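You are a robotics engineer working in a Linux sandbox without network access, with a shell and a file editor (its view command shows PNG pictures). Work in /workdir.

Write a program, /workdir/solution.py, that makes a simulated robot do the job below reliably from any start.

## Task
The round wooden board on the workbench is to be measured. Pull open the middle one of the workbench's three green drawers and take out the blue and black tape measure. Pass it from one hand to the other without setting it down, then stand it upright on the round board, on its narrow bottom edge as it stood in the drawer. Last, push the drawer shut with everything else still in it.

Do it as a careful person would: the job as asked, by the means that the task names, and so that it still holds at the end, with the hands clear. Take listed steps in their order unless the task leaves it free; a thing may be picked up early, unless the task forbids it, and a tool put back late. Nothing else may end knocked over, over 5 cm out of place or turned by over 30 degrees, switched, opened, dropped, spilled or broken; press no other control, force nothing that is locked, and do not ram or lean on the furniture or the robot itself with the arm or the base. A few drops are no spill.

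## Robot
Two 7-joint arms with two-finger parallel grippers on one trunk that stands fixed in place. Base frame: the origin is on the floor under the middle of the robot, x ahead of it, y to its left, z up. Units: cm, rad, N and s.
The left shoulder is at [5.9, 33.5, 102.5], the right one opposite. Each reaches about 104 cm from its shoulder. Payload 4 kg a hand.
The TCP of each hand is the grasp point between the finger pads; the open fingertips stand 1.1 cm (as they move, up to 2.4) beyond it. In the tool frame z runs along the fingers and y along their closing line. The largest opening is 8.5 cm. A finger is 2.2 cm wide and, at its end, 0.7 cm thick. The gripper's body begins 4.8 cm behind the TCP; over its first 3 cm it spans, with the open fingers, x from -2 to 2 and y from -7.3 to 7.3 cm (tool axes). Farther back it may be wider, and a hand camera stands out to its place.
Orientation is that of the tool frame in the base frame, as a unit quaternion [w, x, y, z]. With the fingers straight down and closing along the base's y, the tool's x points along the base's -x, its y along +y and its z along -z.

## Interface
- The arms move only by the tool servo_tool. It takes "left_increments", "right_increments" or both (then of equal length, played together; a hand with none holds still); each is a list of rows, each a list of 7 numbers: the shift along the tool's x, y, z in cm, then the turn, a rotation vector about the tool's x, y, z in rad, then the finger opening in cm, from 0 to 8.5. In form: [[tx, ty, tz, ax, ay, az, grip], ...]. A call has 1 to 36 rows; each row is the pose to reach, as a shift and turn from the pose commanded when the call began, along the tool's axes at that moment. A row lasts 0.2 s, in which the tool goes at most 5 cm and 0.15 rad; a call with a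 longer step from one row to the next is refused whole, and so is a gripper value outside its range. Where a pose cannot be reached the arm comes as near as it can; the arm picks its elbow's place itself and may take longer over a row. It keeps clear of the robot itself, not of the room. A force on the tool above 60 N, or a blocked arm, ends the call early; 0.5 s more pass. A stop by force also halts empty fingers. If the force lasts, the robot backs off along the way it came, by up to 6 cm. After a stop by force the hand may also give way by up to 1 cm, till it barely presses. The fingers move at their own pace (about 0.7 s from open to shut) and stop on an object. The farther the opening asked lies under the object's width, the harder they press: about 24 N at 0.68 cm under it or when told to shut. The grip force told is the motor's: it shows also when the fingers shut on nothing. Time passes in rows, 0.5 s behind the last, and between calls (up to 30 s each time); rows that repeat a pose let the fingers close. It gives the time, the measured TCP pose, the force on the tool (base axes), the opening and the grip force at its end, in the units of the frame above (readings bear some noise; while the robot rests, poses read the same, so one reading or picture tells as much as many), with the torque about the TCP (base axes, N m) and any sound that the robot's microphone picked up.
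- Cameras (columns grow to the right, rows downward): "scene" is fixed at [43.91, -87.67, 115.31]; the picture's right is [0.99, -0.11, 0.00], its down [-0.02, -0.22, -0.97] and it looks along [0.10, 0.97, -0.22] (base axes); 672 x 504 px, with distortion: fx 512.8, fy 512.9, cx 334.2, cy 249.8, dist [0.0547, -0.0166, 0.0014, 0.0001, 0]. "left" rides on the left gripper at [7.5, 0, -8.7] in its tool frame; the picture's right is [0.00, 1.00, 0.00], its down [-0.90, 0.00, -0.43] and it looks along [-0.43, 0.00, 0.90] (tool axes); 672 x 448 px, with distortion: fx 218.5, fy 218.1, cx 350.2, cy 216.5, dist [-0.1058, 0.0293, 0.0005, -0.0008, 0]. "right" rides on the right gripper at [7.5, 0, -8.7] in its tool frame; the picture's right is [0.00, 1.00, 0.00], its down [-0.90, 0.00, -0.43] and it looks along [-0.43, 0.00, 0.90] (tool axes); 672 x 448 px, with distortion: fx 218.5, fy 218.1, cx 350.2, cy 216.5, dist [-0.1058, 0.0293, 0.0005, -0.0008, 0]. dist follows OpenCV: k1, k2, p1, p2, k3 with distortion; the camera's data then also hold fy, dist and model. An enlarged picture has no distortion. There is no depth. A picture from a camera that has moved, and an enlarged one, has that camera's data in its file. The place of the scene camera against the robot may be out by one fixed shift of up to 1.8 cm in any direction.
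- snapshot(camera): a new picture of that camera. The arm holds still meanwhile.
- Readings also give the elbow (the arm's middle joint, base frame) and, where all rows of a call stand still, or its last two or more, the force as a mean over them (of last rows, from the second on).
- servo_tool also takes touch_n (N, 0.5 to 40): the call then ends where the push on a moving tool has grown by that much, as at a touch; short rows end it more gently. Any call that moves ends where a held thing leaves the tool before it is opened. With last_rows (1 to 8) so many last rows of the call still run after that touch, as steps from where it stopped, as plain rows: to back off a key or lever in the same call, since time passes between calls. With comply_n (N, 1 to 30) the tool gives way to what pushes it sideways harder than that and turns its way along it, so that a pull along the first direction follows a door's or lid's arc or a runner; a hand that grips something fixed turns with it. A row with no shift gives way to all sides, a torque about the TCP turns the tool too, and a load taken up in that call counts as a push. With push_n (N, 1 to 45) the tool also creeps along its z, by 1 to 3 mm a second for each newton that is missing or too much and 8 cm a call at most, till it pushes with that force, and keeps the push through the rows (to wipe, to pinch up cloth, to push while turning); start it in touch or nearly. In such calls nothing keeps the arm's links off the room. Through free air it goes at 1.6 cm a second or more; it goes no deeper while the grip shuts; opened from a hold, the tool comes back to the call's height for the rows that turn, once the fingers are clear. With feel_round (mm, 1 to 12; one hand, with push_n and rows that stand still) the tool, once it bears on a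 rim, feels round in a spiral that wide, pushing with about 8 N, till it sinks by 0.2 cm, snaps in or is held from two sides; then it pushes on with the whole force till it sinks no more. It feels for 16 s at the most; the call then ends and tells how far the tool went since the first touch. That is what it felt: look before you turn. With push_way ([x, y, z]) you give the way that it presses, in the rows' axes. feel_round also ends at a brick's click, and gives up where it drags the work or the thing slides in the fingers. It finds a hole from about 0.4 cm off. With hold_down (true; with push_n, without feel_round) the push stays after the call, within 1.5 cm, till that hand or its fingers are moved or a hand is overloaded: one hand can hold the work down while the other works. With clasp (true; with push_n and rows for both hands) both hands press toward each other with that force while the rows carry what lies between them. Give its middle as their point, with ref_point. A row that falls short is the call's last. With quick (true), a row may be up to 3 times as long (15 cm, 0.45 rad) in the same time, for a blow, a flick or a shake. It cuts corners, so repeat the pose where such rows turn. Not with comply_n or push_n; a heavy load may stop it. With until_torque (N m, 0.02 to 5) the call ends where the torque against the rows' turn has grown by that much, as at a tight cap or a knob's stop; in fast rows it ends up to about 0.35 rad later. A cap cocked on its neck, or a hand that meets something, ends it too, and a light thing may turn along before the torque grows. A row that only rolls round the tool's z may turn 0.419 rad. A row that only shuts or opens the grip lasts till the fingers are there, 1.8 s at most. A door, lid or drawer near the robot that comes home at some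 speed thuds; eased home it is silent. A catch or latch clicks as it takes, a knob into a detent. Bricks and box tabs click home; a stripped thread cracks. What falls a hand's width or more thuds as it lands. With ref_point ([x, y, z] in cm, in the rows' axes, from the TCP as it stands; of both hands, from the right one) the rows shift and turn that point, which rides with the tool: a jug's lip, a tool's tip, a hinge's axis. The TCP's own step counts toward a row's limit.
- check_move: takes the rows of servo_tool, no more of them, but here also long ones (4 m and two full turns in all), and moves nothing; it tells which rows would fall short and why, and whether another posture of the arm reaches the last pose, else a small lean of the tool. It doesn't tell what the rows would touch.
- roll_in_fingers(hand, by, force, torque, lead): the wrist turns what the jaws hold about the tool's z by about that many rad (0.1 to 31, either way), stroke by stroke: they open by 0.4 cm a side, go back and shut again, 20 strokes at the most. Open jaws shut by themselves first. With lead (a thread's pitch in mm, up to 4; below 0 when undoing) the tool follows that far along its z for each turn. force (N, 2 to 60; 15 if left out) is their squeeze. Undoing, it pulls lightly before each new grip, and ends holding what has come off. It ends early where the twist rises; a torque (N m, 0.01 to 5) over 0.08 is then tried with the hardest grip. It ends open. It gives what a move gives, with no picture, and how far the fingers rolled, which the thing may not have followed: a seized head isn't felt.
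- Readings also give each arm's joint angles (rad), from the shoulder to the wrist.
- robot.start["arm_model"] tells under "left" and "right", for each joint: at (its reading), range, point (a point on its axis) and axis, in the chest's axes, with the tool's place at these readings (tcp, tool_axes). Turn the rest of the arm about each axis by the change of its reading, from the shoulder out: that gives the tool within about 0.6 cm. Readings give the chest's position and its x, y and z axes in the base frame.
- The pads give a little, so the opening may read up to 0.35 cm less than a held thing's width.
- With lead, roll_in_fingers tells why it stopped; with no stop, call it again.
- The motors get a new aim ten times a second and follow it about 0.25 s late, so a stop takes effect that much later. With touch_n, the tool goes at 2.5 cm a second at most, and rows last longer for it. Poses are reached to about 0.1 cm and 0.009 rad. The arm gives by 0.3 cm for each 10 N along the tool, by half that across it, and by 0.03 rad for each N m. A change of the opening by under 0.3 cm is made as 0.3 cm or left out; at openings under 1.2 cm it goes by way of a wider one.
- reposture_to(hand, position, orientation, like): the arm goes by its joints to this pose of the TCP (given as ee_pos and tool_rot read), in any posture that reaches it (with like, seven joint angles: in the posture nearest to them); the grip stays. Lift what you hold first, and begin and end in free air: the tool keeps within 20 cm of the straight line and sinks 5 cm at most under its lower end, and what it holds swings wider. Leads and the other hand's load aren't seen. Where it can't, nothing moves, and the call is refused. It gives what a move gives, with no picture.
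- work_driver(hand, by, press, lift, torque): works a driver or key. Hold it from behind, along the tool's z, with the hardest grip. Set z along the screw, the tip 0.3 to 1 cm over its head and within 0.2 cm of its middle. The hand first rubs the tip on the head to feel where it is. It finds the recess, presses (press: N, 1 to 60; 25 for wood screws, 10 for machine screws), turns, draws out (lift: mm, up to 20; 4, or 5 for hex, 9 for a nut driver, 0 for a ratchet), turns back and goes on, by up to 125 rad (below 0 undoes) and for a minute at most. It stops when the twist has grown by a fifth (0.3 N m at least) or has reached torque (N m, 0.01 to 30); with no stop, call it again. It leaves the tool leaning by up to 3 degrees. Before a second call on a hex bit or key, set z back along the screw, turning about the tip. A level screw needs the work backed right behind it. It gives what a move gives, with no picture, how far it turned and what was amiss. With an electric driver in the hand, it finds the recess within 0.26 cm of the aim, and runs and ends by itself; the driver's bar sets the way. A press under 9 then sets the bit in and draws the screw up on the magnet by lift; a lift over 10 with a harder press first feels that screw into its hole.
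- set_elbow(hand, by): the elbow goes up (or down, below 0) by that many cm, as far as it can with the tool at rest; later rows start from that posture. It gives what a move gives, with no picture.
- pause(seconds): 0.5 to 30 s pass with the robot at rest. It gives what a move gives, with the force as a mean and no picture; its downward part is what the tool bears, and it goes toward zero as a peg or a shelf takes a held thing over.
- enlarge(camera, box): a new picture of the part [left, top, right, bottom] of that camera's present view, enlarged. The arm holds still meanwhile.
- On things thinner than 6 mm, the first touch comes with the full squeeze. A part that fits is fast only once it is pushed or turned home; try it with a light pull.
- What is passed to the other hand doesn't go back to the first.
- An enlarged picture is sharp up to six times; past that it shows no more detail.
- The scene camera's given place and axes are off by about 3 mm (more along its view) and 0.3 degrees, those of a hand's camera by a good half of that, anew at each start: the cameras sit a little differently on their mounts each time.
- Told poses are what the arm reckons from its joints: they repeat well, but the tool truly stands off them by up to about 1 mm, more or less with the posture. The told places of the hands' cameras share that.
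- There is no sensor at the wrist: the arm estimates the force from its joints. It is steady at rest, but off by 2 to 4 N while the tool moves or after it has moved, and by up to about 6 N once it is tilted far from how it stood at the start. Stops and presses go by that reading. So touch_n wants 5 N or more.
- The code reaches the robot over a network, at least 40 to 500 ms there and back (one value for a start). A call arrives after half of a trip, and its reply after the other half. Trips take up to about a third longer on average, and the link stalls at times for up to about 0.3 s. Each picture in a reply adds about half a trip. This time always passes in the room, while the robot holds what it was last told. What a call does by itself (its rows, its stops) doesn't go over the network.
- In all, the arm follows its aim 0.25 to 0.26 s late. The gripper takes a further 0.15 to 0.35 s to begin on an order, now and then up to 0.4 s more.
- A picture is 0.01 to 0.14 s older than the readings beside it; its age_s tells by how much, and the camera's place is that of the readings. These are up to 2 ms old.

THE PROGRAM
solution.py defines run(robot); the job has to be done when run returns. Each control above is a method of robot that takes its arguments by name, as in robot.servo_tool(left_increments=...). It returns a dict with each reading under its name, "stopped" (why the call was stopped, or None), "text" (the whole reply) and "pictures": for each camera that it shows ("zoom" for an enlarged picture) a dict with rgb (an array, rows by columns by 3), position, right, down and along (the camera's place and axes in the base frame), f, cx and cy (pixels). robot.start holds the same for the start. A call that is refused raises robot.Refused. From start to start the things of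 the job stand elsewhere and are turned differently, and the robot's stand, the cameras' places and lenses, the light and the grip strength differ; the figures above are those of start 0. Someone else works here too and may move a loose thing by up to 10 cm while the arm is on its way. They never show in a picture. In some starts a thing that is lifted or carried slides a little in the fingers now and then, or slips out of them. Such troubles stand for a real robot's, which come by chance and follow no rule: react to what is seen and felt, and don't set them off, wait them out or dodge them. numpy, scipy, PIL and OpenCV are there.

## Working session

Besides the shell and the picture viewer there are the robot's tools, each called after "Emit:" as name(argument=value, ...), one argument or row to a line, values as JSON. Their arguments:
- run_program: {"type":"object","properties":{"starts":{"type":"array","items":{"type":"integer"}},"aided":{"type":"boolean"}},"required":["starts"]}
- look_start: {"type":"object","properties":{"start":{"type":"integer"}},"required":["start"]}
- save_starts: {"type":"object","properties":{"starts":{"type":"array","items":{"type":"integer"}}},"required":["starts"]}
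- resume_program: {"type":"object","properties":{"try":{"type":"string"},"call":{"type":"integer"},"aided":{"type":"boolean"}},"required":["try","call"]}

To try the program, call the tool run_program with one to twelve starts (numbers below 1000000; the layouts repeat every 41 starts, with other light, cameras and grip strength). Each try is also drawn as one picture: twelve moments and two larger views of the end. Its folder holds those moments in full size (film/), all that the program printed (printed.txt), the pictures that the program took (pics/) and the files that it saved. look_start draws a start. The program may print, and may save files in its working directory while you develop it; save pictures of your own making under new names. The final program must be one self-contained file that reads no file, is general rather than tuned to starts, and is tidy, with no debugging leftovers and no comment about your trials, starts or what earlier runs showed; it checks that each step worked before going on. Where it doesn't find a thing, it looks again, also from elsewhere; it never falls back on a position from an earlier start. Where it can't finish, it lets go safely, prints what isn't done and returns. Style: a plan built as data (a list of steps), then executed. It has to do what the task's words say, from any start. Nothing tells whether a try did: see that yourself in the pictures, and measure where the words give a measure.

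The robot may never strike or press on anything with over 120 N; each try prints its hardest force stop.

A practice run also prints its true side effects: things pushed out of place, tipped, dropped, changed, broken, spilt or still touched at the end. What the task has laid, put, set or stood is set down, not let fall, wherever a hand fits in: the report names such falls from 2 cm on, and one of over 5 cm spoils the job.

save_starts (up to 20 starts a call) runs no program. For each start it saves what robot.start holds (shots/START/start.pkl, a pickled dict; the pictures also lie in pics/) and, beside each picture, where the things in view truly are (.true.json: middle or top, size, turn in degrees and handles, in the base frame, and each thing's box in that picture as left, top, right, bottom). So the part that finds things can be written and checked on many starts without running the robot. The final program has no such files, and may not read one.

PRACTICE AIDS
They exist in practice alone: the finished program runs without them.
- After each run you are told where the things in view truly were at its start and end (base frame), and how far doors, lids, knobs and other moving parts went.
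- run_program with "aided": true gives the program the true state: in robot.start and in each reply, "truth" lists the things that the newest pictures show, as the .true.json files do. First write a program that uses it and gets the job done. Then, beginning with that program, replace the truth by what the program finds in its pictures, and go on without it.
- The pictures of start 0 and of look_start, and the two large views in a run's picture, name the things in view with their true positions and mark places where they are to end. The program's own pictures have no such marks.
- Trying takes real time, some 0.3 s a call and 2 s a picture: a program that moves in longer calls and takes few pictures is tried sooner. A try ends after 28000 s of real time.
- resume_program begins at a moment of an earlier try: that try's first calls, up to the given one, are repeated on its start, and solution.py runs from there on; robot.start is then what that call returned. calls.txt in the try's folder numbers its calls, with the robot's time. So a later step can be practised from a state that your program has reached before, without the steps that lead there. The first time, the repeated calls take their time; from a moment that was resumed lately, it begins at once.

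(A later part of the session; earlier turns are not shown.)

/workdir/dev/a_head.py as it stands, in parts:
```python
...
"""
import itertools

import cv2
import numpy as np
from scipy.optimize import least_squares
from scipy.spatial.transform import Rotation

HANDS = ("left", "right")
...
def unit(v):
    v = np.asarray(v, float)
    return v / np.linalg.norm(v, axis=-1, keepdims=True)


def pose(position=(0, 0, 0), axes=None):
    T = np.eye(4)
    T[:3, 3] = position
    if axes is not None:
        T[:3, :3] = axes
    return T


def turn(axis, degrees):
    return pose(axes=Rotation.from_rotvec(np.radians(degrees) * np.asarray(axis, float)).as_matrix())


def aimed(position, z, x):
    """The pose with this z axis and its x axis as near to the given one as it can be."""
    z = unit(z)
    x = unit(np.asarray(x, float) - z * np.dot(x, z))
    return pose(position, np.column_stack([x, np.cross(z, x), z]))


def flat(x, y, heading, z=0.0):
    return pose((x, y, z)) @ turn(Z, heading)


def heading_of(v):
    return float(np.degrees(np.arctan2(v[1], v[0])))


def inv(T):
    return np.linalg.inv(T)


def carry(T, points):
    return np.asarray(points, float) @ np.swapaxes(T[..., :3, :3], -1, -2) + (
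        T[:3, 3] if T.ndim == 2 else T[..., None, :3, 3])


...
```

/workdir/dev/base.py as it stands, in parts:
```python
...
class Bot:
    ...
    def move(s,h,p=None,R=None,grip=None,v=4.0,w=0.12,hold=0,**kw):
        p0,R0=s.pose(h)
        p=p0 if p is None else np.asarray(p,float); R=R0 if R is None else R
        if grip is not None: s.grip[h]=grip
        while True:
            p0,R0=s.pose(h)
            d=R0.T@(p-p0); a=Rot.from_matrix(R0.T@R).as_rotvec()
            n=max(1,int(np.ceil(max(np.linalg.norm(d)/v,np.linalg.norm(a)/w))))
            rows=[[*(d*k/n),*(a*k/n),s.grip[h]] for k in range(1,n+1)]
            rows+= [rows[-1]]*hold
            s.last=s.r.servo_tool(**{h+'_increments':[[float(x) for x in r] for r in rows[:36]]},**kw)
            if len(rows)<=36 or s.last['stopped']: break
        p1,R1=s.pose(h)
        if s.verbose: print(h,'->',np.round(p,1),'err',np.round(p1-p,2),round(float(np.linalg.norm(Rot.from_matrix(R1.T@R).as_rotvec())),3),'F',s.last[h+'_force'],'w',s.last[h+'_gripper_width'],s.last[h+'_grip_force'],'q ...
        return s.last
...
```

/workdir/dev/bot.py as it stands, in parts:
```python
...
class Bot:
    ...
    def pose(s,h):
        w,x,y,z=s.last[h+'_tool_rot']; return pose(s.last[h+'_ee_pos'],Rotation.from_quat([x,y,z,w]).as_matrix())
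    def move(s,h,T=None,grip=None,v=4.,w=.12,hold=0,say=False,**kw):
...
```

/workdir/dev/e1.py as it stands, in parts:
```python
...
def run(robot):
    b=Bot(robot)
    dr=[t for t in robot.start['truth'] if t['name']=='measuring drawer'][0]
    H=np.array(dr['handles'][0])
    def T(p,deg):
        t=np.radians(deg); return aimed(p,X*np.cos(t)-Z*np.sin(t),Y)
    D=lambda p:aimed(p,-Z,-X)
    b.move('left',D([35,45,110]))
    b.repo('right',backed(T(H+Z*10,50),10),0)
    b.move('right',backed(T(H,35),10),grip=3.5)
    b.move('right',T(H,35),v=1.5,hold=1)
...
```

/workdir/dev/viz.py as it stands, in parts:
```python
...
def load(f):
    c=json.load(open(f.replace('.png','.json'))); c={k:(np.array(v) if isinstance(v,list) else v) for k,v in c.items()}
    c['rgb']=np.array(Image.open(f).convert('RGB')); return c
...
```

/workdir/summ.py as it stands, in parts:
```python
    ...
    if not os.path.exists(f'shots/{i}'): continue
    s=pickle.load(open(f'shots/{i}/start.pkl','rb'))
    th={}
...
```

View /workdir/m.png

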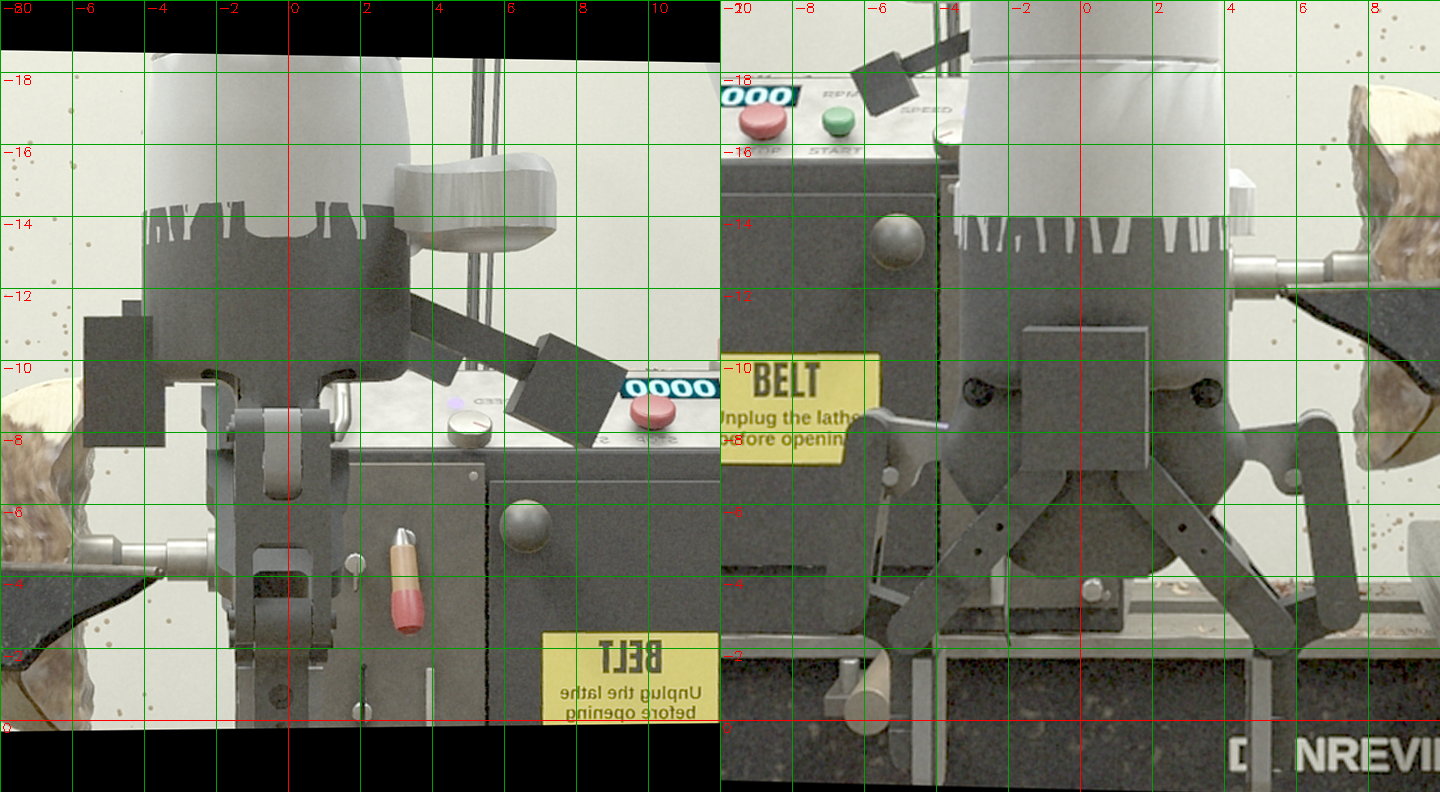

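```bash
cd /workdir && python3 - <<'E'
s=open('dev/a_head.py').read()
s=s.replace("import itertools\n\nimport cv2\nimport numpy as np\nfrom scipy.optimize import least_squares\n","from collections import namedtuple\nfrom functools import lru_cache\nfrom itertools import product\n\nimport cv2\nimport numpy as np\nfrom scipy.ndimage import map_coordinates\nfrom scipy.optimize import minimize\nfrom scipy.spatial import ConvexHull\n")
open('dev/a_head.py','w').write(s)
E
cat > dev/b_shapes.py <<'E'


# ---------------------------------------------------------------- shapes of the furniture, the hands and the tape measure

BENCH_TOP, BENCH_EDGE, BENCH_HALF = 85.0, 0.7, 65.0
HANDLE_HEIGHT, HANDLE_SPACING = 72.5, 37.2
DRAWER_FLOOR, DRAWER_RIM, PANEL_TOP = 68.6, 77.3, 80.0
BOARD_RADIUS, BOARD_TOP = 9.9, 87.0
BENCH = [((BENCH_EDGE, -BENCH_HALF, 81), (70, BENCH_HALF, BENCH_TOP)), ((3.4, -58, 0), (70, 58, 81))]
DRAWER = [((3.4, -18.5, 66), (5.2, 18.5, PANEL_TOP)), ((5.2, -17.1, 67), (6.2, 17.1, DRAWER_RIM)),
          ((5.2, 15.9, 67), (38, 17.1, DRAWER_RIM)), ((5.2, -17.1, 67), (38, -15.9, DRAWER_RIM)),
          ((5.2, -17.1, 67), (38, 17.1, DRAWER_FLOOR))]
DRAWER_CONTENTS = ((6.2, -15.9, DRAWER_FLOOR), (38, 15.9, 72.0))
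BENCH_CLUTTER = ((24, -BENCH_HALF, BENCH_TOP), (70, BENCH_HALF, 93))
NEIGHBOURS = [((-90, 69, 0), (70, 130, 121)), ((-130, -170, 0), (70, -112, 190))]
TRUNK = [((-16, -45, 0), (16, 45, 74)), ((-9, -3, 74), (-3, 3, 175))]

CAMERA = aimed((7.5, 0, -8.7), (-0.431, 0, 0.902), Y)
FINGERTIP = 2.3
TAPE_WIDTH, TAPE_FOOT, REEL_RADIUS = 3.2, 3.4, 2.7
TAPE_OUTLINE = [(-3.1, -3.4), (3.4, -3.4), (3.7, -3.1), (3.7, -0.8), (3.4, 0.8), (2.95, 2.0), (2.1, 2.8), (1.2, 3.2),
                (0, 3.3), (-1.1, 3.1), (-2.15, 2.5), (-2.95, 1.6), (-3.35, 0.3), (-3.45, -0.9), (-3.45, -3.0)]


def prism(outline, axis, low, high):
    """The corners of a convex outline drawn out along one axis."""
    return np.vstack([np.insert(np.array(outline, float), axis, end, axis=1) for end in (low, high)])


def rectangle(left, right, bottom, top):
    return [(left, bottom), (right, bottom), (right, top), (left, top)]


def circle(radius, corners):
    angles = np.arange(corners) * 2 * np.pi / corners
    return radius * np.column_stack([np.cos(angles), np.sin(angles)])


class Solid:
    """A body made of prisms, with points along all their edges."""

    def __init__(self, parts):
        self.parts = parts
        self.planes = [np.unique(ConvexHull(part).equations.round(5), axis=0) for part in parts]
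        edges = []
        for part in parts:
            near, far = np.split(part, 2)
            edges += [*zip(near, far), *zip(near, np.roll(near, 1, 0)), *zip(far, np.roll(far, 1, 0))]
        self.points = np.vstack([np.linspace(a, b, int(np.linalg.norm(b - a) / 0.45) + 1, endpoint=False)
                                 for a, b in edges])

    def distance(self, points):
        return np.min([(points @ planes[:, :3].T + planes[:, 3]).max(-1) for planes in self.planes], axis=0)


@lru_cache(maxsize=None)
def fingers(opening):
    """The two fingers with their links, in the tool frame."""
    y = opening / 2
    z = np.sqrt(5.75 ** 2 - (y - 0.57) ** 2) - 4.4
    knuckle = (6.2 + 0.17 * y, -6.9 - 0.45 * y)
    parts = [prism([(y, z + 1.05), (y + 0.65, z + 1.05), (y + 1.1, z + 0.3), (y + 1.1, z - 2.7), (y, z - 2.7)], 0, -1.15, 1.15),
             prism([(y, z - 2.7), (y + 1.15, z - 2.7), (y + 2.95, z - 3.7), (y + 3.2, z - 4.5), (y, z - 4.5)], 0, -1.55, 1.55),
             prism([(y, z - 4.5), (y + 3.2, z - 4.5), knuckle, (knuckle[0] - 0.4, -9.5), (0.8, -9.5), (0.8, -7.5)], 0, -1.95, 1.95)]
    return Solid(parts + [part * (1, -1, 1) for part in parts])


PALM = Solid([prism([(-2.2, -4.8), (2.2, -4.8), (4.0, -8), (3.7, -10.2), (-3.7, -10.2), (-4.0, -8)], 0, -1.5, 1.5),
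              prism(circle(3.9, 10), 2, -22, -10.2),
              prism(rectangle(-5.3, -3.1, -12.1, -8.3), 1, -1.7, 1.7),
              prism([(6.35, -9.4), (8.7, -8.4), (9.75, -10.6), (7.6, -11.6), (3.5, -12.8), (3.5, -11.4)], 1, -1.3, 1.3),
              prism(rectangle(3.3, 7.8, -16.6, -13.8), 1, -4.5, 4.5)])

CASE = prism(TAPE_OUTLINE, 1, -1.4, 1.4)
REELS = {side: prism(circle(REEL_RADIUS, 20), 1, 1.4 * side, 1.55 * side) for side in (-1, 1)}
BADGES = {-1: prism(rectangle(-2.0, 2.0, -1.2, 1.15), 1, -1.55, -1.56), 1: prism(rectangle(-1.1, 1.1, -2.1, 2.3), 1, 1.6, 1.65)}
BUTTON = prism([(1.45, 3.1), (1.6, 3.4), (2.05, 3.35), (2.9, 2.5), (2.85, 2.15)], 1, -0.65, 0.65)
TAPE = Solid([CASE, *REELS.values(), BUTTON])
E
cat > dev/c_vision.py <<'E'


# ---------------------------------------------------------------- seeing

class View:
    """A picture with its camera; `blockers` are the corners of convex bodies that may hide things in it."""

    def __init__(self, picture, blockers=()):
        self.rgb = picture["rgb"].astype(np.float32)
        self.place = np.array(picture["position"], float)
        self.axes = np.array([picture["right"], picture["down"], picture["along"]], float)
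        self.focal = np.array([picture["f"], picture.get("fy", picture["f"])], float)
        self.centre = np.array([picture["cx"], picture["cy"]], float)
        self.lens = np.array(picture.get("dist", np.zeros(5)), float)
        self.clear = np.ones(self.rgb.shape[:2], np.float32)
        for corners in blockers:
            pixels = self.pixels(corners)
            pixels = pixels[np.isfinite(pixels[:, 0])]
            if len(pixels) > 2:
                fill(self.clear, pixels, 0)
        self.clear = cv2.erode(self.clear, np.ones((5, 5), np.uint8))

    def pixels(self, points):
        local = (points - self.place) @ self.axes.T
        ahead = local[..., 2] > 0.3 * np.linalg.norm(local, axis=-1)
        x, y = np.moveaxis(local[..., :2] / np.where(ahead, local[..., 2], np.nan)[..., None], -1, 0)
        k1, k2, p1, p2, k3 = self.lens
        r = x * x + y * y
        radial = 1 + r * (k1 + r * (k2 + r * k3))
        bent = np.stack([x * radial + 2 * p1 * x * y + p2 * (r + 2 * x * x),
                         y * radial + 2 * p2 * x * y + p1 * (r + 2 * y * y)], -1)
        return bent * self.focal + self.centre

    def at_height(self, pixel, height):
        """Where the ray through a pixel meets a level plane."""
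        matrix = np.array([[self.focal[0], 0, self.centre[0]], [0, self.focal[1], self.centre[1]], [0, 0, 1]])
        straight = cv2.undistortPoints(np.array([[pixel]], float), matrix, self.lens)[0, 0]
        ray = np.append(straight, 1) @ self.axes
        return self.place + ray * (height - self.place[2]) / min(ray[2], -1e-3)

    def sample(self, layer, points):
        """The values of an image layer at points in space; nan where they are out of sight."""
        where = np.nan_to_num(np.moveaxis(self.pixels(points), -1, 0)[::-1], nan=-9)
        return np.where(map_coordinates(self.clear, where, order=1) > 0.99, map_coordinates(layer, where, order=1), np.nan)

    def smooth(self, sigma):
        return np.moveaxis(cv2.GaussianBlur(self.rgb, (0, 0), sigma), -1, 0)


def fill(image, pixels, value):
    hull = cv2.convexHull(np.round(np.clip(pixels, -2000, 3000) * 16).astype(np.int32))
    cv2.fillConvexPoly(image, hull, value, cv2.LINE_8, 4)


def ramp(values, low, high):
    return np.clip((values - low) / (high - low), 0, 1)


def climb(score, steps, evaluations=250):
    """The offsets from zero that give the best score, and that score."""
    steps = np.array(steps, float)
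    best = np.zeros(len(steps))
    for size in (1.0, 0.4):
        found = minimize(lambda x: -score(x * steps), best, method="Nelder-Mead",
                         options={"initial_simplex": best + size * np.eye(len(steps) + 1, len(steps), -1),
                                  "maxfev": evaluations // 2, "xatol": 0.02, "fatol": np.inf})
        best = found.x
    return best * steps, -found.fun


def level_grid(xs, ys, height):
    return np.stack(np.broadcast_arrays(xs[:, None], ys[None, :], height), -1).astype(float)


def sight_bench(views):
    """A rough bench frame from the outline of its bright wooden top, or None."""
    cells = np.arange(-150.0, 151.0)
    votes = []
    for view in views:
        red, green, blue = view.smooth(1.5)
        warmth = view.sample((red + green) / 2 - blue, level_grid(cells, cells, BENCH_TOP))
        near = np.linalg.norm(level_grid(cells, cells, BENCH_TOP) - view.place, axis=-1) < 4 * (view.place[2] - BENCH_TOP)
        wood = np.percentile(((red + green) / 2 - blue)[view.clear > 0], 95)
        votes.append(np.where(near, np.nan_to_num(2 * ramp(warmth, 0.45 * wood, 0.7 * wood) - 1), 0))
    seen = np.clip(np.sum(votes, 0), -1, 1).astype(np.float32)
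    half, deep, rim = int(BENCH_HALF), 18, 12
    outline = -np.ones((rim + deep, 2 * (half + rim)), np.float32)
    outline[rim:, rim:-rim] = 1
    best, frame = 0.25 * outline.size, None
    for heading in np.arange(-100, 101, 1.5):
        turned = cv2.warpAffine(seen, cv2.getRotationMatrix2D((150, 150), -heading, 1), seen.shape)
        match = cv2.matchTemplate(turned[155:], outline, cv2.TM_CCORR)
        row, column = np.unravel_index(match.argmax(), match.shape)
        if match[row, column] > best:
            best = match[row, column]
            frame = turn(Z, heading) @ pose((row + 4.5 + rim - BENCH_EDGE, column - 150.5 + rim + half, 0))
    return frame


def marks(start, end, bright_side=(0, 0, 0)):
    """Points along an edge with its bright side, or along a bright bar: rows of point, direction and bright side."""
    points = np.linspace(start, end, int(np.clip(np.linalg.norm(np.subtract(end, start)) * 2, 5, 50)))
    return np.stack(np.broadcast_arrays(points, unit(np.subtract(end, start)), np.array(bright_side, float)), 1)


def handle_marks(y):
    return np.vstack([marks((0, y - 4.5, HANDLE_HEIGHT), (0, y + 4.5, HANDLE_HEIGHT))]
                     + [marks((0.8, y + end, HANDLE_HEIGHT), (3, y + end, HANDLE_HEIGHT))[k:k + 1].repeat(2, 0)
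                        for end in (-5.4, 5.4) for k in range(5)])


HANDLE_MARKS = [handle_marks(y) for y in (0, -HANDLE_SPACING, HANDLE_SPACING)]
BENCH_MARKS = np.vstack([marks((BENCH_EDGE, -55, BENCH_TOP), (BENCH_EDGE, 55, BENCH_TOP), X), *HANDLE_MARKS])
DRAWER_MARKS = np.vstack([HANDLE_MARKS[0], marks((3.4, -17, PANEL_TOP), (3.4, 17, PANEL_TOP), X),
                          marks((6, 17.1, DRAWER_RIM), (19, 17.1, DRAWER_RIM), -Y),
                          marks((6, -17.1, DRAWER_RIM), (19, -17.1, DRAWER_RIM), Y)])


def contrast(view, light, frame, rows, width):
    """How well the marks, placed by a frame, stand out in a picture: 0 to 1 for each, nan where unseen."""
    points = carry(frame, rows[:, 0])
    along, bright = rows[:, 1] @ frame[:3, :3].T, rows[:, 2] @ frame[:3, :3].T
    across = unit(np.cross(along, points - view.place))
    bar = ~bright.any(1)
    across *= np.where(bar, 0.7 + width, width * np.sign((across * bright).sum(1)))[:, None]
    middle, ahead, behind = view.sample(light, np.stack([points, points + across, points - across]))
    return np.tanh(np.where(bar, middle - np.maximum(ahead, behind), ahead - behind))


def log_light(view, sigma):
    return np.log(view.smooth(sigma).mean(0) + 8)


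def fit_marks(views, frame, rows, span_x, span_y):
    """The frame near the given one that lays the marks best onto the pictures."""
    def score(lights, width, trial):
        return sum(np.nansum(contrast(view, light, trial, rows, width)) for view, light in zip(views, lights))

    lights = [log_light(view, 1.5) for view in views]
    shifts = product(np.arange(-span_x, span_x + 0.1, 0.5), np.arange(-span_y, span_y + 0.1, 0.5))
    frame = max((frame @ flat(x, y, 0) for x, y in shifts), key=lambda trial: score(lights, 0.7, trial))
    for sigma, width, step in ((1.5, 0.7, 0.7), (0.8, 0.25, 0.2)):
        lights = [log_light(view, sigma) for view in views]
        frame = frame @ flat(*climb(lambda d: score(lights, width, frame @ flat(*d)), [step] * 3, 160)[0])
    return frame


def marks_show(views, frame, rows):
    """The mean contrast of the marks in the view that shows them best; 0 if none shows most of them."""
    values = [contrast(view, log_light(view, 0.8), frame, rows, 0.4) for view in views]
    return max([np.nanmean(v) for v in values if np.isfinite(v).mean() > 0.6], default=0.0)


def sight_board(view, bench):
    """The middle of the round board's top, found as a disc that is redder than the bench round it, or None."""
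    cell = 0.4
    grid = carry(bench, level_grid(np.arange(-6, 72, cell), np.arange(-BENCH_HALF, BENCH_HALF, cell), BOARD_TOP))
    red, green, blue = view.smooth(0.8)
    redness = view.sample(np.where(red > 45, (red - green) / (red + green + blue + 1), np.nan), grid)
    on_bench = view.sample(red, grid) > 0.5 * np.percentile(red, 90)
    if on_bench.sum() < 2000:
        return None
    plain = np.nanmedian(redness[on_bench])
    reddish = np.nan_to_num(2 * ramp(redness, plain + 0.012, plain + 0.04) - 1) * on_bench
    reach = int(13 / cell)
    radius = cell * np.hypot(*np.mgrid[-reach:reach + 1, -reach:reach + 1])
    inside, around = (cv2.filter2D(reddish, -1, zone / zone.sum(), borderType=cv2.BORDER_CONSTANT)
                      for zone in (radius < BOARD_RADIUS, (radius > BOARD_RADIUS) & (radius < 12.5)))
    best = np.unravel_index((inside - 0.5 * around).argmax(), inside.shape)
    return grid[best] if inside[best] > 0.45 and around[best] < -0.1 else None


def blueness(view):
    red, green, blue = view.smooth(0.7)
    return ramp((blue - red) / (red + green + blue + 25), 0.07, 0.17)


class TapeMatch:
    """Scores poses of the tape measure by drawing it into a picture and comparing the colours."""

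    def __init__(self, view, near):
        self.view = view
        middle = np.nan_to_num(view.pixels(near), nan=-999)
        reach = 9 * view.focal[0] / ((near - view.place) @ view.axes[2])
        size = np.array(view.clear.shape[::-1])
        self.corner, end = (np.clip(middle + side * abs(reach), 0, size).astype(int) for side in (-1, 1))
        self.window = np.s_[self.corner[1]:end[1], self.corner[0]:end[0]]
        self.scale = 200 / max(2 * abs(reach), 1)
        red, green, blue = view.smooth(0.7)
        light = red + green + blue
        wood = ramp((red - blue) / (light + 25), 0.07, 0.13)
        bright = ramp(light / np.percentile(light, 90), 0.18, 0.34)
        glaring = ramp(light / np.percentile(light, 90), 0.6, 0.8)
        is_blue = blueness(view)
        other = np.maximum(wood * bright, glaring) * (1 - is_blue)
        dark = 1 - is_blue - other
        gains = [dark - other - is_blue, 3 * is_blue - other, 1 - 2 * is_blue, is_blue, np.ones_like(dark)]
        self.empty = min(end - self.corner) < 8
        if not self.empty:
            self.case, self.blue, self.badge, self.is_blue, self.clear = (
                cv2.resize((gain * view.clear)[self.window], None, fx=self.scale, fy=self.scale,
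                           interpolation=cv2.INTER_AREA if self.scale < 1 else cv2.INTER_LINEAR) for gain in gains)

    def draw(self, T):
        """An image of the tape measure at a pose: 1 for the case, 2 for blue parts, 3 for the label or the clip."""
        eye = carry(inv(T), self.view.place)
        side = 1 if eye[1] > 0 else -1
        parts = [(REELS[-side], 2), (CASE, 1)]
        parts.insert(2 if (eye - BUTTON.mean(0)) @ (0.65, 0, 0.76) > 0 else 0, (BUTTON, 2))
        parts += [(REELS[side], 2), (BADGES[side], 3)] if abs(eye[1]) > 1.55 else []
        parts.insert(0, (REELS[side], 2))
        image = np.zeros(self.case.shape, np.uint8)
        pixels = self.view.pixels(carry(T, np.vstack([corners for corners, _ in parts])))
        pixels = np.nan_to_num((pixels - self.corner + 0.5) * self.scale - 0.5, nan=-99)
        for corners, kind in parts:
            fill(image, pixels[:len(corners)], kind)
            pixels = pixels[len(corners):]
        return image

    def score(self, T):
        if self.empty:
            return 0.0
        image = self.draw(T)
        return float(self.case[image == 1].sum() + self.blue[image == 2].sum() + 0.5 * self.badge[image == 3].sum())

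    def agreement(self, T):
        """The share of the drawn case that looks like it, and the overlap of drawn and seen blue."""
        if self.empty:
            return 0.0, 0.0
        image = self.draw(T)
        near = cv2.dilate(image, np.ones((15, 15), np.uint8)) > 0
        case = (1 + self.case[image == 1].sum() / (self.clear[image == 1].sum() + 50)) / 2
        blue = 2 * self.is_blue[image == 2].sum() / (self.clear[image == 2].sum() + self.is_blue[near].sum() + 20)
        return float(case), float(blue)


def fit_standing(matches, T):
    """Shift and turn a resting tape measure on its support till it fits the pictures best."""
    def moved(d):
        return pose(T[:3, 3] + (d[0], d[1], 0), turn(Z, d[2])[:3, :3] @ T[:3, :3])

    offsets, score = climb(lambda d: sum(match.score(moved(d)) for match in matches), (0.5, 0.5, 8))
    return moved(offsets), score


def fit_held(match, T):
    """Slide and turn a held tape measure between the pads till it fits the picture best."""
    def moved(base, d):
        return base @ pose((d[0], 0, d[1])) @ turn(Y, d[2])

    slides = np.arange(-2.4, 2.5, 0.6)
    T = max((moved(T, (x, z, 0)) for x, z in product(slides, slides)), key=match.score)
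    T = max((moved(T, (0, 0, angle)) for angle in np.arange(-80, 81, 8)), key=match.score)
    return moved(T, climb(lambda d: match.score(moved(T, d)), (0.3, 0.3, 5))[0])


RESTING = [(np.eye(4), TAPE_FOOT), (turn(X, 90), TAPE_WIDTH / 2), (turn(X, -90), TAPE_WIDTH / 2)]


def sight_tape(view, support):
    """The pose of the tape measure at rest, or None; support(point) gives the height of what lies under a point."""
    blue = cv2.GaussianBlur(blueness(view) * view.clear, (0, 0), view.focal[0] / 25)
    for _ in range(3):
        row, column = np.unravel_index(blue.argmax(), blue.shape)
        if blue[row, column] < 0.02:
            return None
        cv2.circle(blue, (int(column), int(row)), int(view.focal[0] / 5), 0, -1)
        for level in (DRAWER_FLOOR, BENCH_TOP, BOARD_TOP):
            near = view.at_height((column, row), level + 4)
            if support(near) != level:
                continue
            match = TapeMatch(view, near)
            fits = []
            for attitude, height in RESTING:
                shifts = product((-2.4, -1.2, 0, 1.2, 2.4), (-2.4, -1.2, 0, 1.2, 2.4), range(0, 360, 30))
                trials = sorted((flat(near[0] + x, near[1] + y, heading, level + height) @ attitude
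                                 for x, y, heading in shifts), key=match.score)
                T = fit_standing([match], trials[-1])[0]
                fits += [fit_standing([match], T @ inv(attitude) @ turn(Z, angle) @ attitude) for angle in (0, 90, 180, 270)]
            T = max(fits, key=lambda fit: fit[1])[0]
            case, blue_share = match.agreement(T)
            if case > 0.75 and blue_share > 0.35:
                return T
    return None
E
cat > dev/build.sh <<'E'
#!/bin/bash
cd /workdir; cat dev/a_head.py dev/b_shapes.py dev/c_vision.py $(ls dev/d_body.py dev/e_job.py 2>/dev/null) > prog.py
E
chmod +x dev/build.sh; dev/build.sh; cat > t.py <<'E'
import pickle,json,os,time,sys
from prog import *
np.set_printoptions(precision=2,suppress=True,linewidth=200)
def tp(s,h):
    w,x,y,z=s[h+'_tool_rot']; return pose(s[h+'_ee_pos'],Rotation.from_quat([x,y,z,w]).as_matrix())
for i in range(41):
    s=pickle.load(open(f'shots/{i}/start.pkl','rb')); t=time.time()
    bl=[carry(tp(s,h),p) for h in HANDS for p in fingers(8.5).parts+PALM.parts[:1]]
    V=[View(s['pictures'][h],bl) for h in HANDS]
    B=sight_bench(V)
    if B is None: print(i,None); continue
    B2=fit_marks(V,B,BENCH_MARKS,1.5,5)
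    f=f'shots/{i}/pics/000_left.true.json'; tr=''
    f2=f.replace('left','right')
    if os.path.exists(f):
        d=[t for t in json.load(open(f))['things']+json.load(open(f2))['things'] if t['name']=='measuring drawer'][0]; T=flat(*d['handles'][0][:2],heading_of(-np.array(d['axis'])))
        tr=[np.r_[(inv(T)@b)[:2,3],heading_of((inv(T)@b)[:3,0])] for b in (B,B2)]
    else: tr=np.r_[B2[:2,3],heading_of(B2[:3,0])]
    print(i,*tr,np.array([marks_show(V,B2,m) for m in HANDLE_MARKS]),[None if b is None else b[:2].round(1).tolist() for b in [sight_board(v,B2) for v in V]],round(time.time()-t,1))
E
python3 t.py 2>&1 | sed 's/np.float64//g'
```

```text
0 [-0.48 -0.01  0.5 ] [-0.07  0.02 -0.11] [0.47 0.27 0.55] [None, [76.2, -9.8]] 0.7
1 56.3238151304127 2.8165445996642577 0.08156586765259267 [0.53 0.34 0.51] [None, [73.5, -9.4]] 0.6
2 [-0.52 -1.06  0.5 ] [-0.03 -0.11 -0.2 ] [0.6  0.37 0.61] [None, None] 0.6
3 [-0.48 -0.06  0.5 ] [-0.07  0.08 -0.11] [0.49 0.34 0.52] [None, None] 0.5
4 [-0.56 -1.01  0.5 ] [-0.27 -0.05 -0.15] [0.52 0.31 0.46] [None, [83.2, -5.5]] 0.6
5 [-0.52 -0.97  0.5 ] [ 0.1  -0.31  0.24] [0.44 0.26 0.48] [None, None] 0.6
6 [-1.52  0.02  0.5 ] [-0.4   0.03  0.01] [0.51 0.22 0.51] [None, None] 0.6
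7 51.157845491980865 3.0135080114377266 -0.15230162285470872 [0.56 0.29 0.62] [None, None] 0.6
8 [-0.52 -1.06  0.5 ] [-0.43 -0.18 -0.05] [0.61 0.37 0.58] [None, None] 0.6
9 [-0.48  0.03  0.5 ] [-0.21 -0.15 -0.15] [0.51 0.29 0.5 ] [None, None] 0.6
10 [-0.6  -1.01  0.5 ] [-0.04 -0.24 -0.08] [0.52 0.31 0.54] [None, None] 0.6
11 51.15816735962431 12.902019292326063 0.016988751415201554 [0.55 0.35 0.56] [None, None] 0.6
12 [-0.52 -0.97  0.5 ] [ 0.15 -0.28  0.01] [0.49 0.33 0.6 ] [None, [81.5, -6.7]] 0.6
13 [-0.7  15.04  0.5 ] [ 0.21 10.93  0.  ] [0.13 0.13 0.09] [[66.1, -76.4], [63.8, -77.5]] 0.6
14 [-7.12 -3.37  8.  ] [-3.64 -0.76  5.34] [-0.03  0.47 -0.02] [None, None] 0.6
15 [-0.44 -0.06  0.5 ] [-0.07  0.01 -0.06] [0.52 0.45 0.57] [None, [70.0, -20.0]] 0.6
16 51.13760675940874 13.067764250857149 -0.10794648687337559 [0.52 0.4  0.59] [None, None] 0.6
17 [-1.56 -0.93  0.5 ] [-0.35 -0.56 -0.02] [0.39 0.33 0.55] [None, None] 0.6
18 [-0.47 -1.06  0.5 ] [ 0.1  -0.14 -0.  ] [0.54 0.37 0.55] [None, None] 0.6
19 [-1.61  0.02  0.5 ] [-0.3   0.15  0.15] [0.48 0.32 0.55] [None, [84.3, -7.0]] 0.6
20 [-0.52 -0.01  0.5 ] [-0.14  0.42 -0.28] [0.49 0.16 0.53] [None, [76.9, -13.3]] 0.6
21 [-0.52 -0.06  0.5 ] [-0.06  0.04 -0.18] [0.52 0.28 0.57] [None, [73.2, -12.4]] 0.6
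22 56.12605915113079 7.835845039176592 0.18858954832418562 [0.58 0.39 0.53] [None, None] 0.6
23 [-0.61 -0.01  0.5 ] [-0.01  0.12  0.03] [0.51 0.26 0.41] [None, None] 0.6
24 [-0.57 -0.01  0.5 ] [-0.19 -0.05 -0.16] [0.46 0.35 0.48] [None, [84.1, -2.7]] 0.5
25 [-0.57 -0.01  0.5 ] [ 0.01 -0.19 -0.07] [0.5  0.3  0.46] [None, None] 0.6
26 56.93730132133583 21.900384038518762 44.60186205182642 [-0.07 -0.04 -0.03] [[70.6, 48.0], None] 0.6
27 [-0.6  -1.06  0.5 ] [ 0.02  0.1  -0.13] [0.57 0.34 0.65] [None, None] 0.6
28 [-0.48 -0.06  0.5 ] [-0.13 -0.32 -0.07] [0.6  0.44 0.63] [None, [68.7, -22.1]] 0.6
29 [-0.61 -0.06  0.5 ] [-0.3   0.13  0.  ] [0.55 0.37 0.44] [None, None] 0.6
30 [-0.57 -0.01  0.5 ] [-0.3  -0.18 -0.05] [0.52 0.32 0.51] [None, None] 0.6
31 [-0.52 -0.06  0.5 ] [-0.07 -0.01 -0.09] [0.57 0.41 0.55] [None, None] 0.6
32 [-0.6  -1.06  0.5 ] [-0.18 -0.21  0.  ] [0.58 0.43 0.57] [None, [81.1, -2.6]] 0.5
33 [-0.61 -0.01  0.5 ] [-0.24  0.07  0.04] [0.53 0.43 0.55] [None, None] 0.5
34 [-0.52 -0.06  0.5 ] [-0.04 -0.17 -0.02] [0.6  0.37 0.59] [None, None] 0.5
35 51.056457913347664 12.953559374858694 -0.11479251768869539 [0.48 0.32 0.53] [None, None] 0.5
36 [-0.43 -1.06  0.5 ] [ 0.23  0.01 -0.1 ] [0.46 0.38 0.61] [None, None] 0.6
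37 [-0.47 -1.06  0.5 ] [-0.25 -0.11 -0.25] [0.52 0.31 0.47] [None, [71.0, -11.6]] 0.6
38 [-0.57 -0.06  0.5 ] [-0.16  0.05 -0.15] [0.55 0.43 0.58] [None, None] 0.5
39 51.06322179777903 13.16214017552783 -0.11556577401313868 [0.55 0.42 0.54] [None, [79.0, 3.3]] 0.6
40 [-0.57 -0.06  0.5 ] [-0.26  0.08 -0.25] [0.56 0.37 0.57] [None, None] 0.6
```

```bash
cd /workdir; ls; ls dev; cat dev/build.sh; cat dev/a_head.py
```

```text
dev
m.png
mont.py
pics
prog.py
runs
shots
solution.py
start0
summ.py
t.py
a_head.py
b_shapes.py
base.py
bot.py
build.sh
c_vision.py
e1.py
e2.py
kin.py
viz.py
#!/bin/bash
cd /workdir; cat dev/a_head.py dev/b_shapes.py dev/c_vision.py $(ls dev/d_body.py dev/e_job.py 2>/dev/null) > prog.py
"""Take the tape measure from the middle drawer, pass it to the other hand, stand it on the round board, shut the drawer.

Lengths are in cm. The bench frame has its origin on the floor under the shut middle drawer's handle, x into the
bench and y along it to the left. The tape frame has its origin in the middle of the reel, x toward the blade's hook,
y across the case and z up.
"""
from collections import namedtuple
from functools import lru_cache
from itertools import product

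import cv2
import numpy as np
from scipy.ndimage import map_coordinates
from scipy.optimize import minimize
from scipy.spatial import ConvexHull
from scipy.spatial.transform import Rotation

HANDS = ("left", "right")
OTHER = {"left": "right", "right": "left"}
X, Y, Z = np.eye(3)


class Failed(Exception):
    """A step that could not be done."""


# ---------------------------------------------------------------- poses (4 x 4 matrices)

def unit(v):
    v = np.asarray(v, float)
    return v / np.linalg.norm(v, axis=-1, keepdims=True)


def pose(position=(0, 0, 0), axes=None):
    T = np.eye(4)
    T[:3, 3] = position
    if axes is not None:
        T[:3, :3] = axes
    return T


def turn(axis, degrees):
    return pose(axes=Rotation.from_rotvec(np.radians(degrees) * np.asarray(axis, float)).as_matrix())


def aimed(position, z, x):
    """The pose with this z axis and its x axis as near to the given one as it can be."""
    z = unit(z)
    x = unit(np.asarray(x, float) - z * np.dot(x, z))
    return pose(position, np.column_stack([x, np.cross(z, x), z]))


def flat(x, y, heading, z=0.0):
    return pose((x, y, z)) @ turn(Z, heading)


def heading_of(v):
    return float(np.degrees(np.arctan2(v[1], v[0])))


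def inv(T):
    return np.linalg.inv(T)


def carry(T, points):
    return np.asarray(points, float) @ np.swapaxes(T[..., :3, :3], -1, -2) + (
        T[:3, 3] if T.ndim == 2 else T[..., None, :3, 3])


def backed(T, distance):
    return T @ pose((0, 0, -distance))


def raised(T, height):
    return pose((0, 0, height)) @ T


def gap(A, B):
    """Distance and angle (rad) between two poses."""
    D = inv(A) @ B
    return float(np.linalg.norm(D[:3, 3])), float(Rotation.from_matrix(D[:3, :3]).magnitude())


def between(A, B, shares):
    shares = np.asarray(shares, float)[:, None]
    twist = Rotation.from_matrix(A[:3, :3].T @ B[:3, :3]).as_rotvec()
    T = np.tile(A, (len(shares), 1, 1))
    T[:, :3, :3] = A[:3, :3] @ Rotation.from_rotvec(shares * twist).as_matrix()
    T[:, :3, 3] += shares * (B[:3, 3] - A[:3, 3])
    return T


def box_distance(points, boxes):
    """Signed distance of points (..., 3) to the nearest of the boxes, each given as (low corner, high corner)."""
    nearest = np.full(points.shape[:-1], np.inf)
    for low, high in boxes:
        d = np.maximum(np.subtract(low, points), points - high)
        nearest = np.minimum(nearest, np.linalg.norm(np.maximum(d, 0), axis=-1) + np.minimum(d.max(-1), 0))
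    return nearest


# ---------------------------------------------------------------- the arms

class Arm:
    """The kinematics of one arm, worked out for many postures at once."""

    def __init__(self, start, hand):
        model = start["arm_model"][hand]
        chest = pose(start["chest position"], np.array(start["chest axes"]).T)
        self.low, self.high = np.array(model["range"]).T
        self.points = carry(chest, model["point"])
        self.axes = unit(np.array(model["axis"]) @ chest[:3, :3].T)
        self.tool = chest @ aimed(model["tcp"], model["tool_axes"][2], model["tool_axes"][0])
        self.tool, self.points, self.axes = (a[0] for a in self.forward(-np.array([model["at"]])))
        self.signs = np.sign(self.axes.sum(1))
        self.shoulder = self.points[1]
        self.upper, self.fore = np.linalg.norm(self.points[[3, 5]] - self.points[[1, 3]], axis=1)
        self.hand = np.linalg.norm(self.tool[:3, 3] - self.points[5])

    def forward(self, q):
        """Tool poses, joint places and joint axes for the joint angles q (n, 7)."""
        T = np.tile(np.eye(4), (len(q), 1, 1))
        points, axes = np.empty((2, len(q), 7, 3))
        for i, (point, axis) in enumerate(zip(self.points, self.axes)):
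            R = T[:, :3, :3]
            points[:, i], axes[:, i] = R @ point + T[:, :3, 3], R @ axis
            K = np.cross(np.eye(3), axis)
            angle = q[:, i, None, None]
            T[:, :3, :3] = R @ (np.eye(3) + np.sin(angle) * K + (1 - np.cos(angle)) * (K @ K))
            T[:, :3, 3] = points[:, i] - T[:, :3, :3] @ point
        return T @ self.tool, points, axes

    def approach(self, q, goals, rounds):
        """Move each posture toward its goal pose with the least joint motion; also gives the miss that is left (m, rad)."""
        for left in range(rounds, -1, -1):
            T, points, axes = self.forward(q)
            D = goals[:, :3, :3] @ T[:, :3, :3].transpose(0, 2, 1)
            twist = np.column_stack([D[:, 2, 1] - D[:, 1, 2], D[:, 0, 2] - D[:, 2, 0], D[:, 1, 0] - D[:, 0, 1]]) / 2
            miss = np.hstack([(goals[:, :3, 3] - T[:, :3, 3]) / 100, twist])
            if not left:
                return q, np.linalg.norm(miss, axis=1)
            Jt = np.concatenate([np.cross(axes, T[:, None, :3, 3] - points) / 100, axes], 2)
            step = (Jt @ np.linalg.solve(Jt.transpose(0, 2, 1) @ Jt + 1e-4 * np.eye(6), miss[..., None]))[..., 0]
            q = q + step / np.maximum(1, np.abs(step).max(1, keepdims=True) / 0.5)

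    def postures(self, goal, swivels=np.arange(-75, 76, 15)):
        """Postures that reach a pose with the elbow swung by these angles from its highest place, wrist either way."""
        line = goal[:3, 3] - goal[:3, 2] * self.hand - self.shoulder
        span = np.linalg.norm(line)
        if not abs(self.upper - self.fore) + 5 < span < self.upper + self.fore - 0.5:
            return np.empty((0, 7))
        lift = np.arccos((self.upper ** 2 + span ** 2 - self.fore ** 2) / (2 * self.upper * span))
        bend = np.arccos((span ** 2 - self.upper ** 2 - self.fore ** 2) / (2 * self.upper * self.fore))
        base = Rotation.from_matrix(aimed((0, 0, 0), line, -Z)[:3, :3])
        upper = base * Rotation.from_euler("ZY", [(np.radians(s), -lift) for s in swivels])
        fore = upper * Rotation.from_euler("Y", bend)
        wrist = (fore.inv() * Rotation.from_matrix(goal[:3, :3] @ self.tool[:3, :3].T)).as_euler("ZYZ")
        arm = np.column_stack([upper.as_euler("ZYZ"), np.full(len(swivels), bend)])
        q = np.vstack([np.hstack([arm, wrist]), np.hstack([arm, wrist * (1, -1, 1) + (np.pi, 0, np.pi)])]) * self.signs
        q, miss = self.approach((q + np.pi) % (2 * np.pi) - np.pi, np.tile(goal, (len(q), 1, 1)), 4)
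        return q[(miss < 2e-3) & (self.slack(q) > 0.05)]

    def slack(self, q):
        return np.minimum(q - self.low, self.high - q).min(-1)
```

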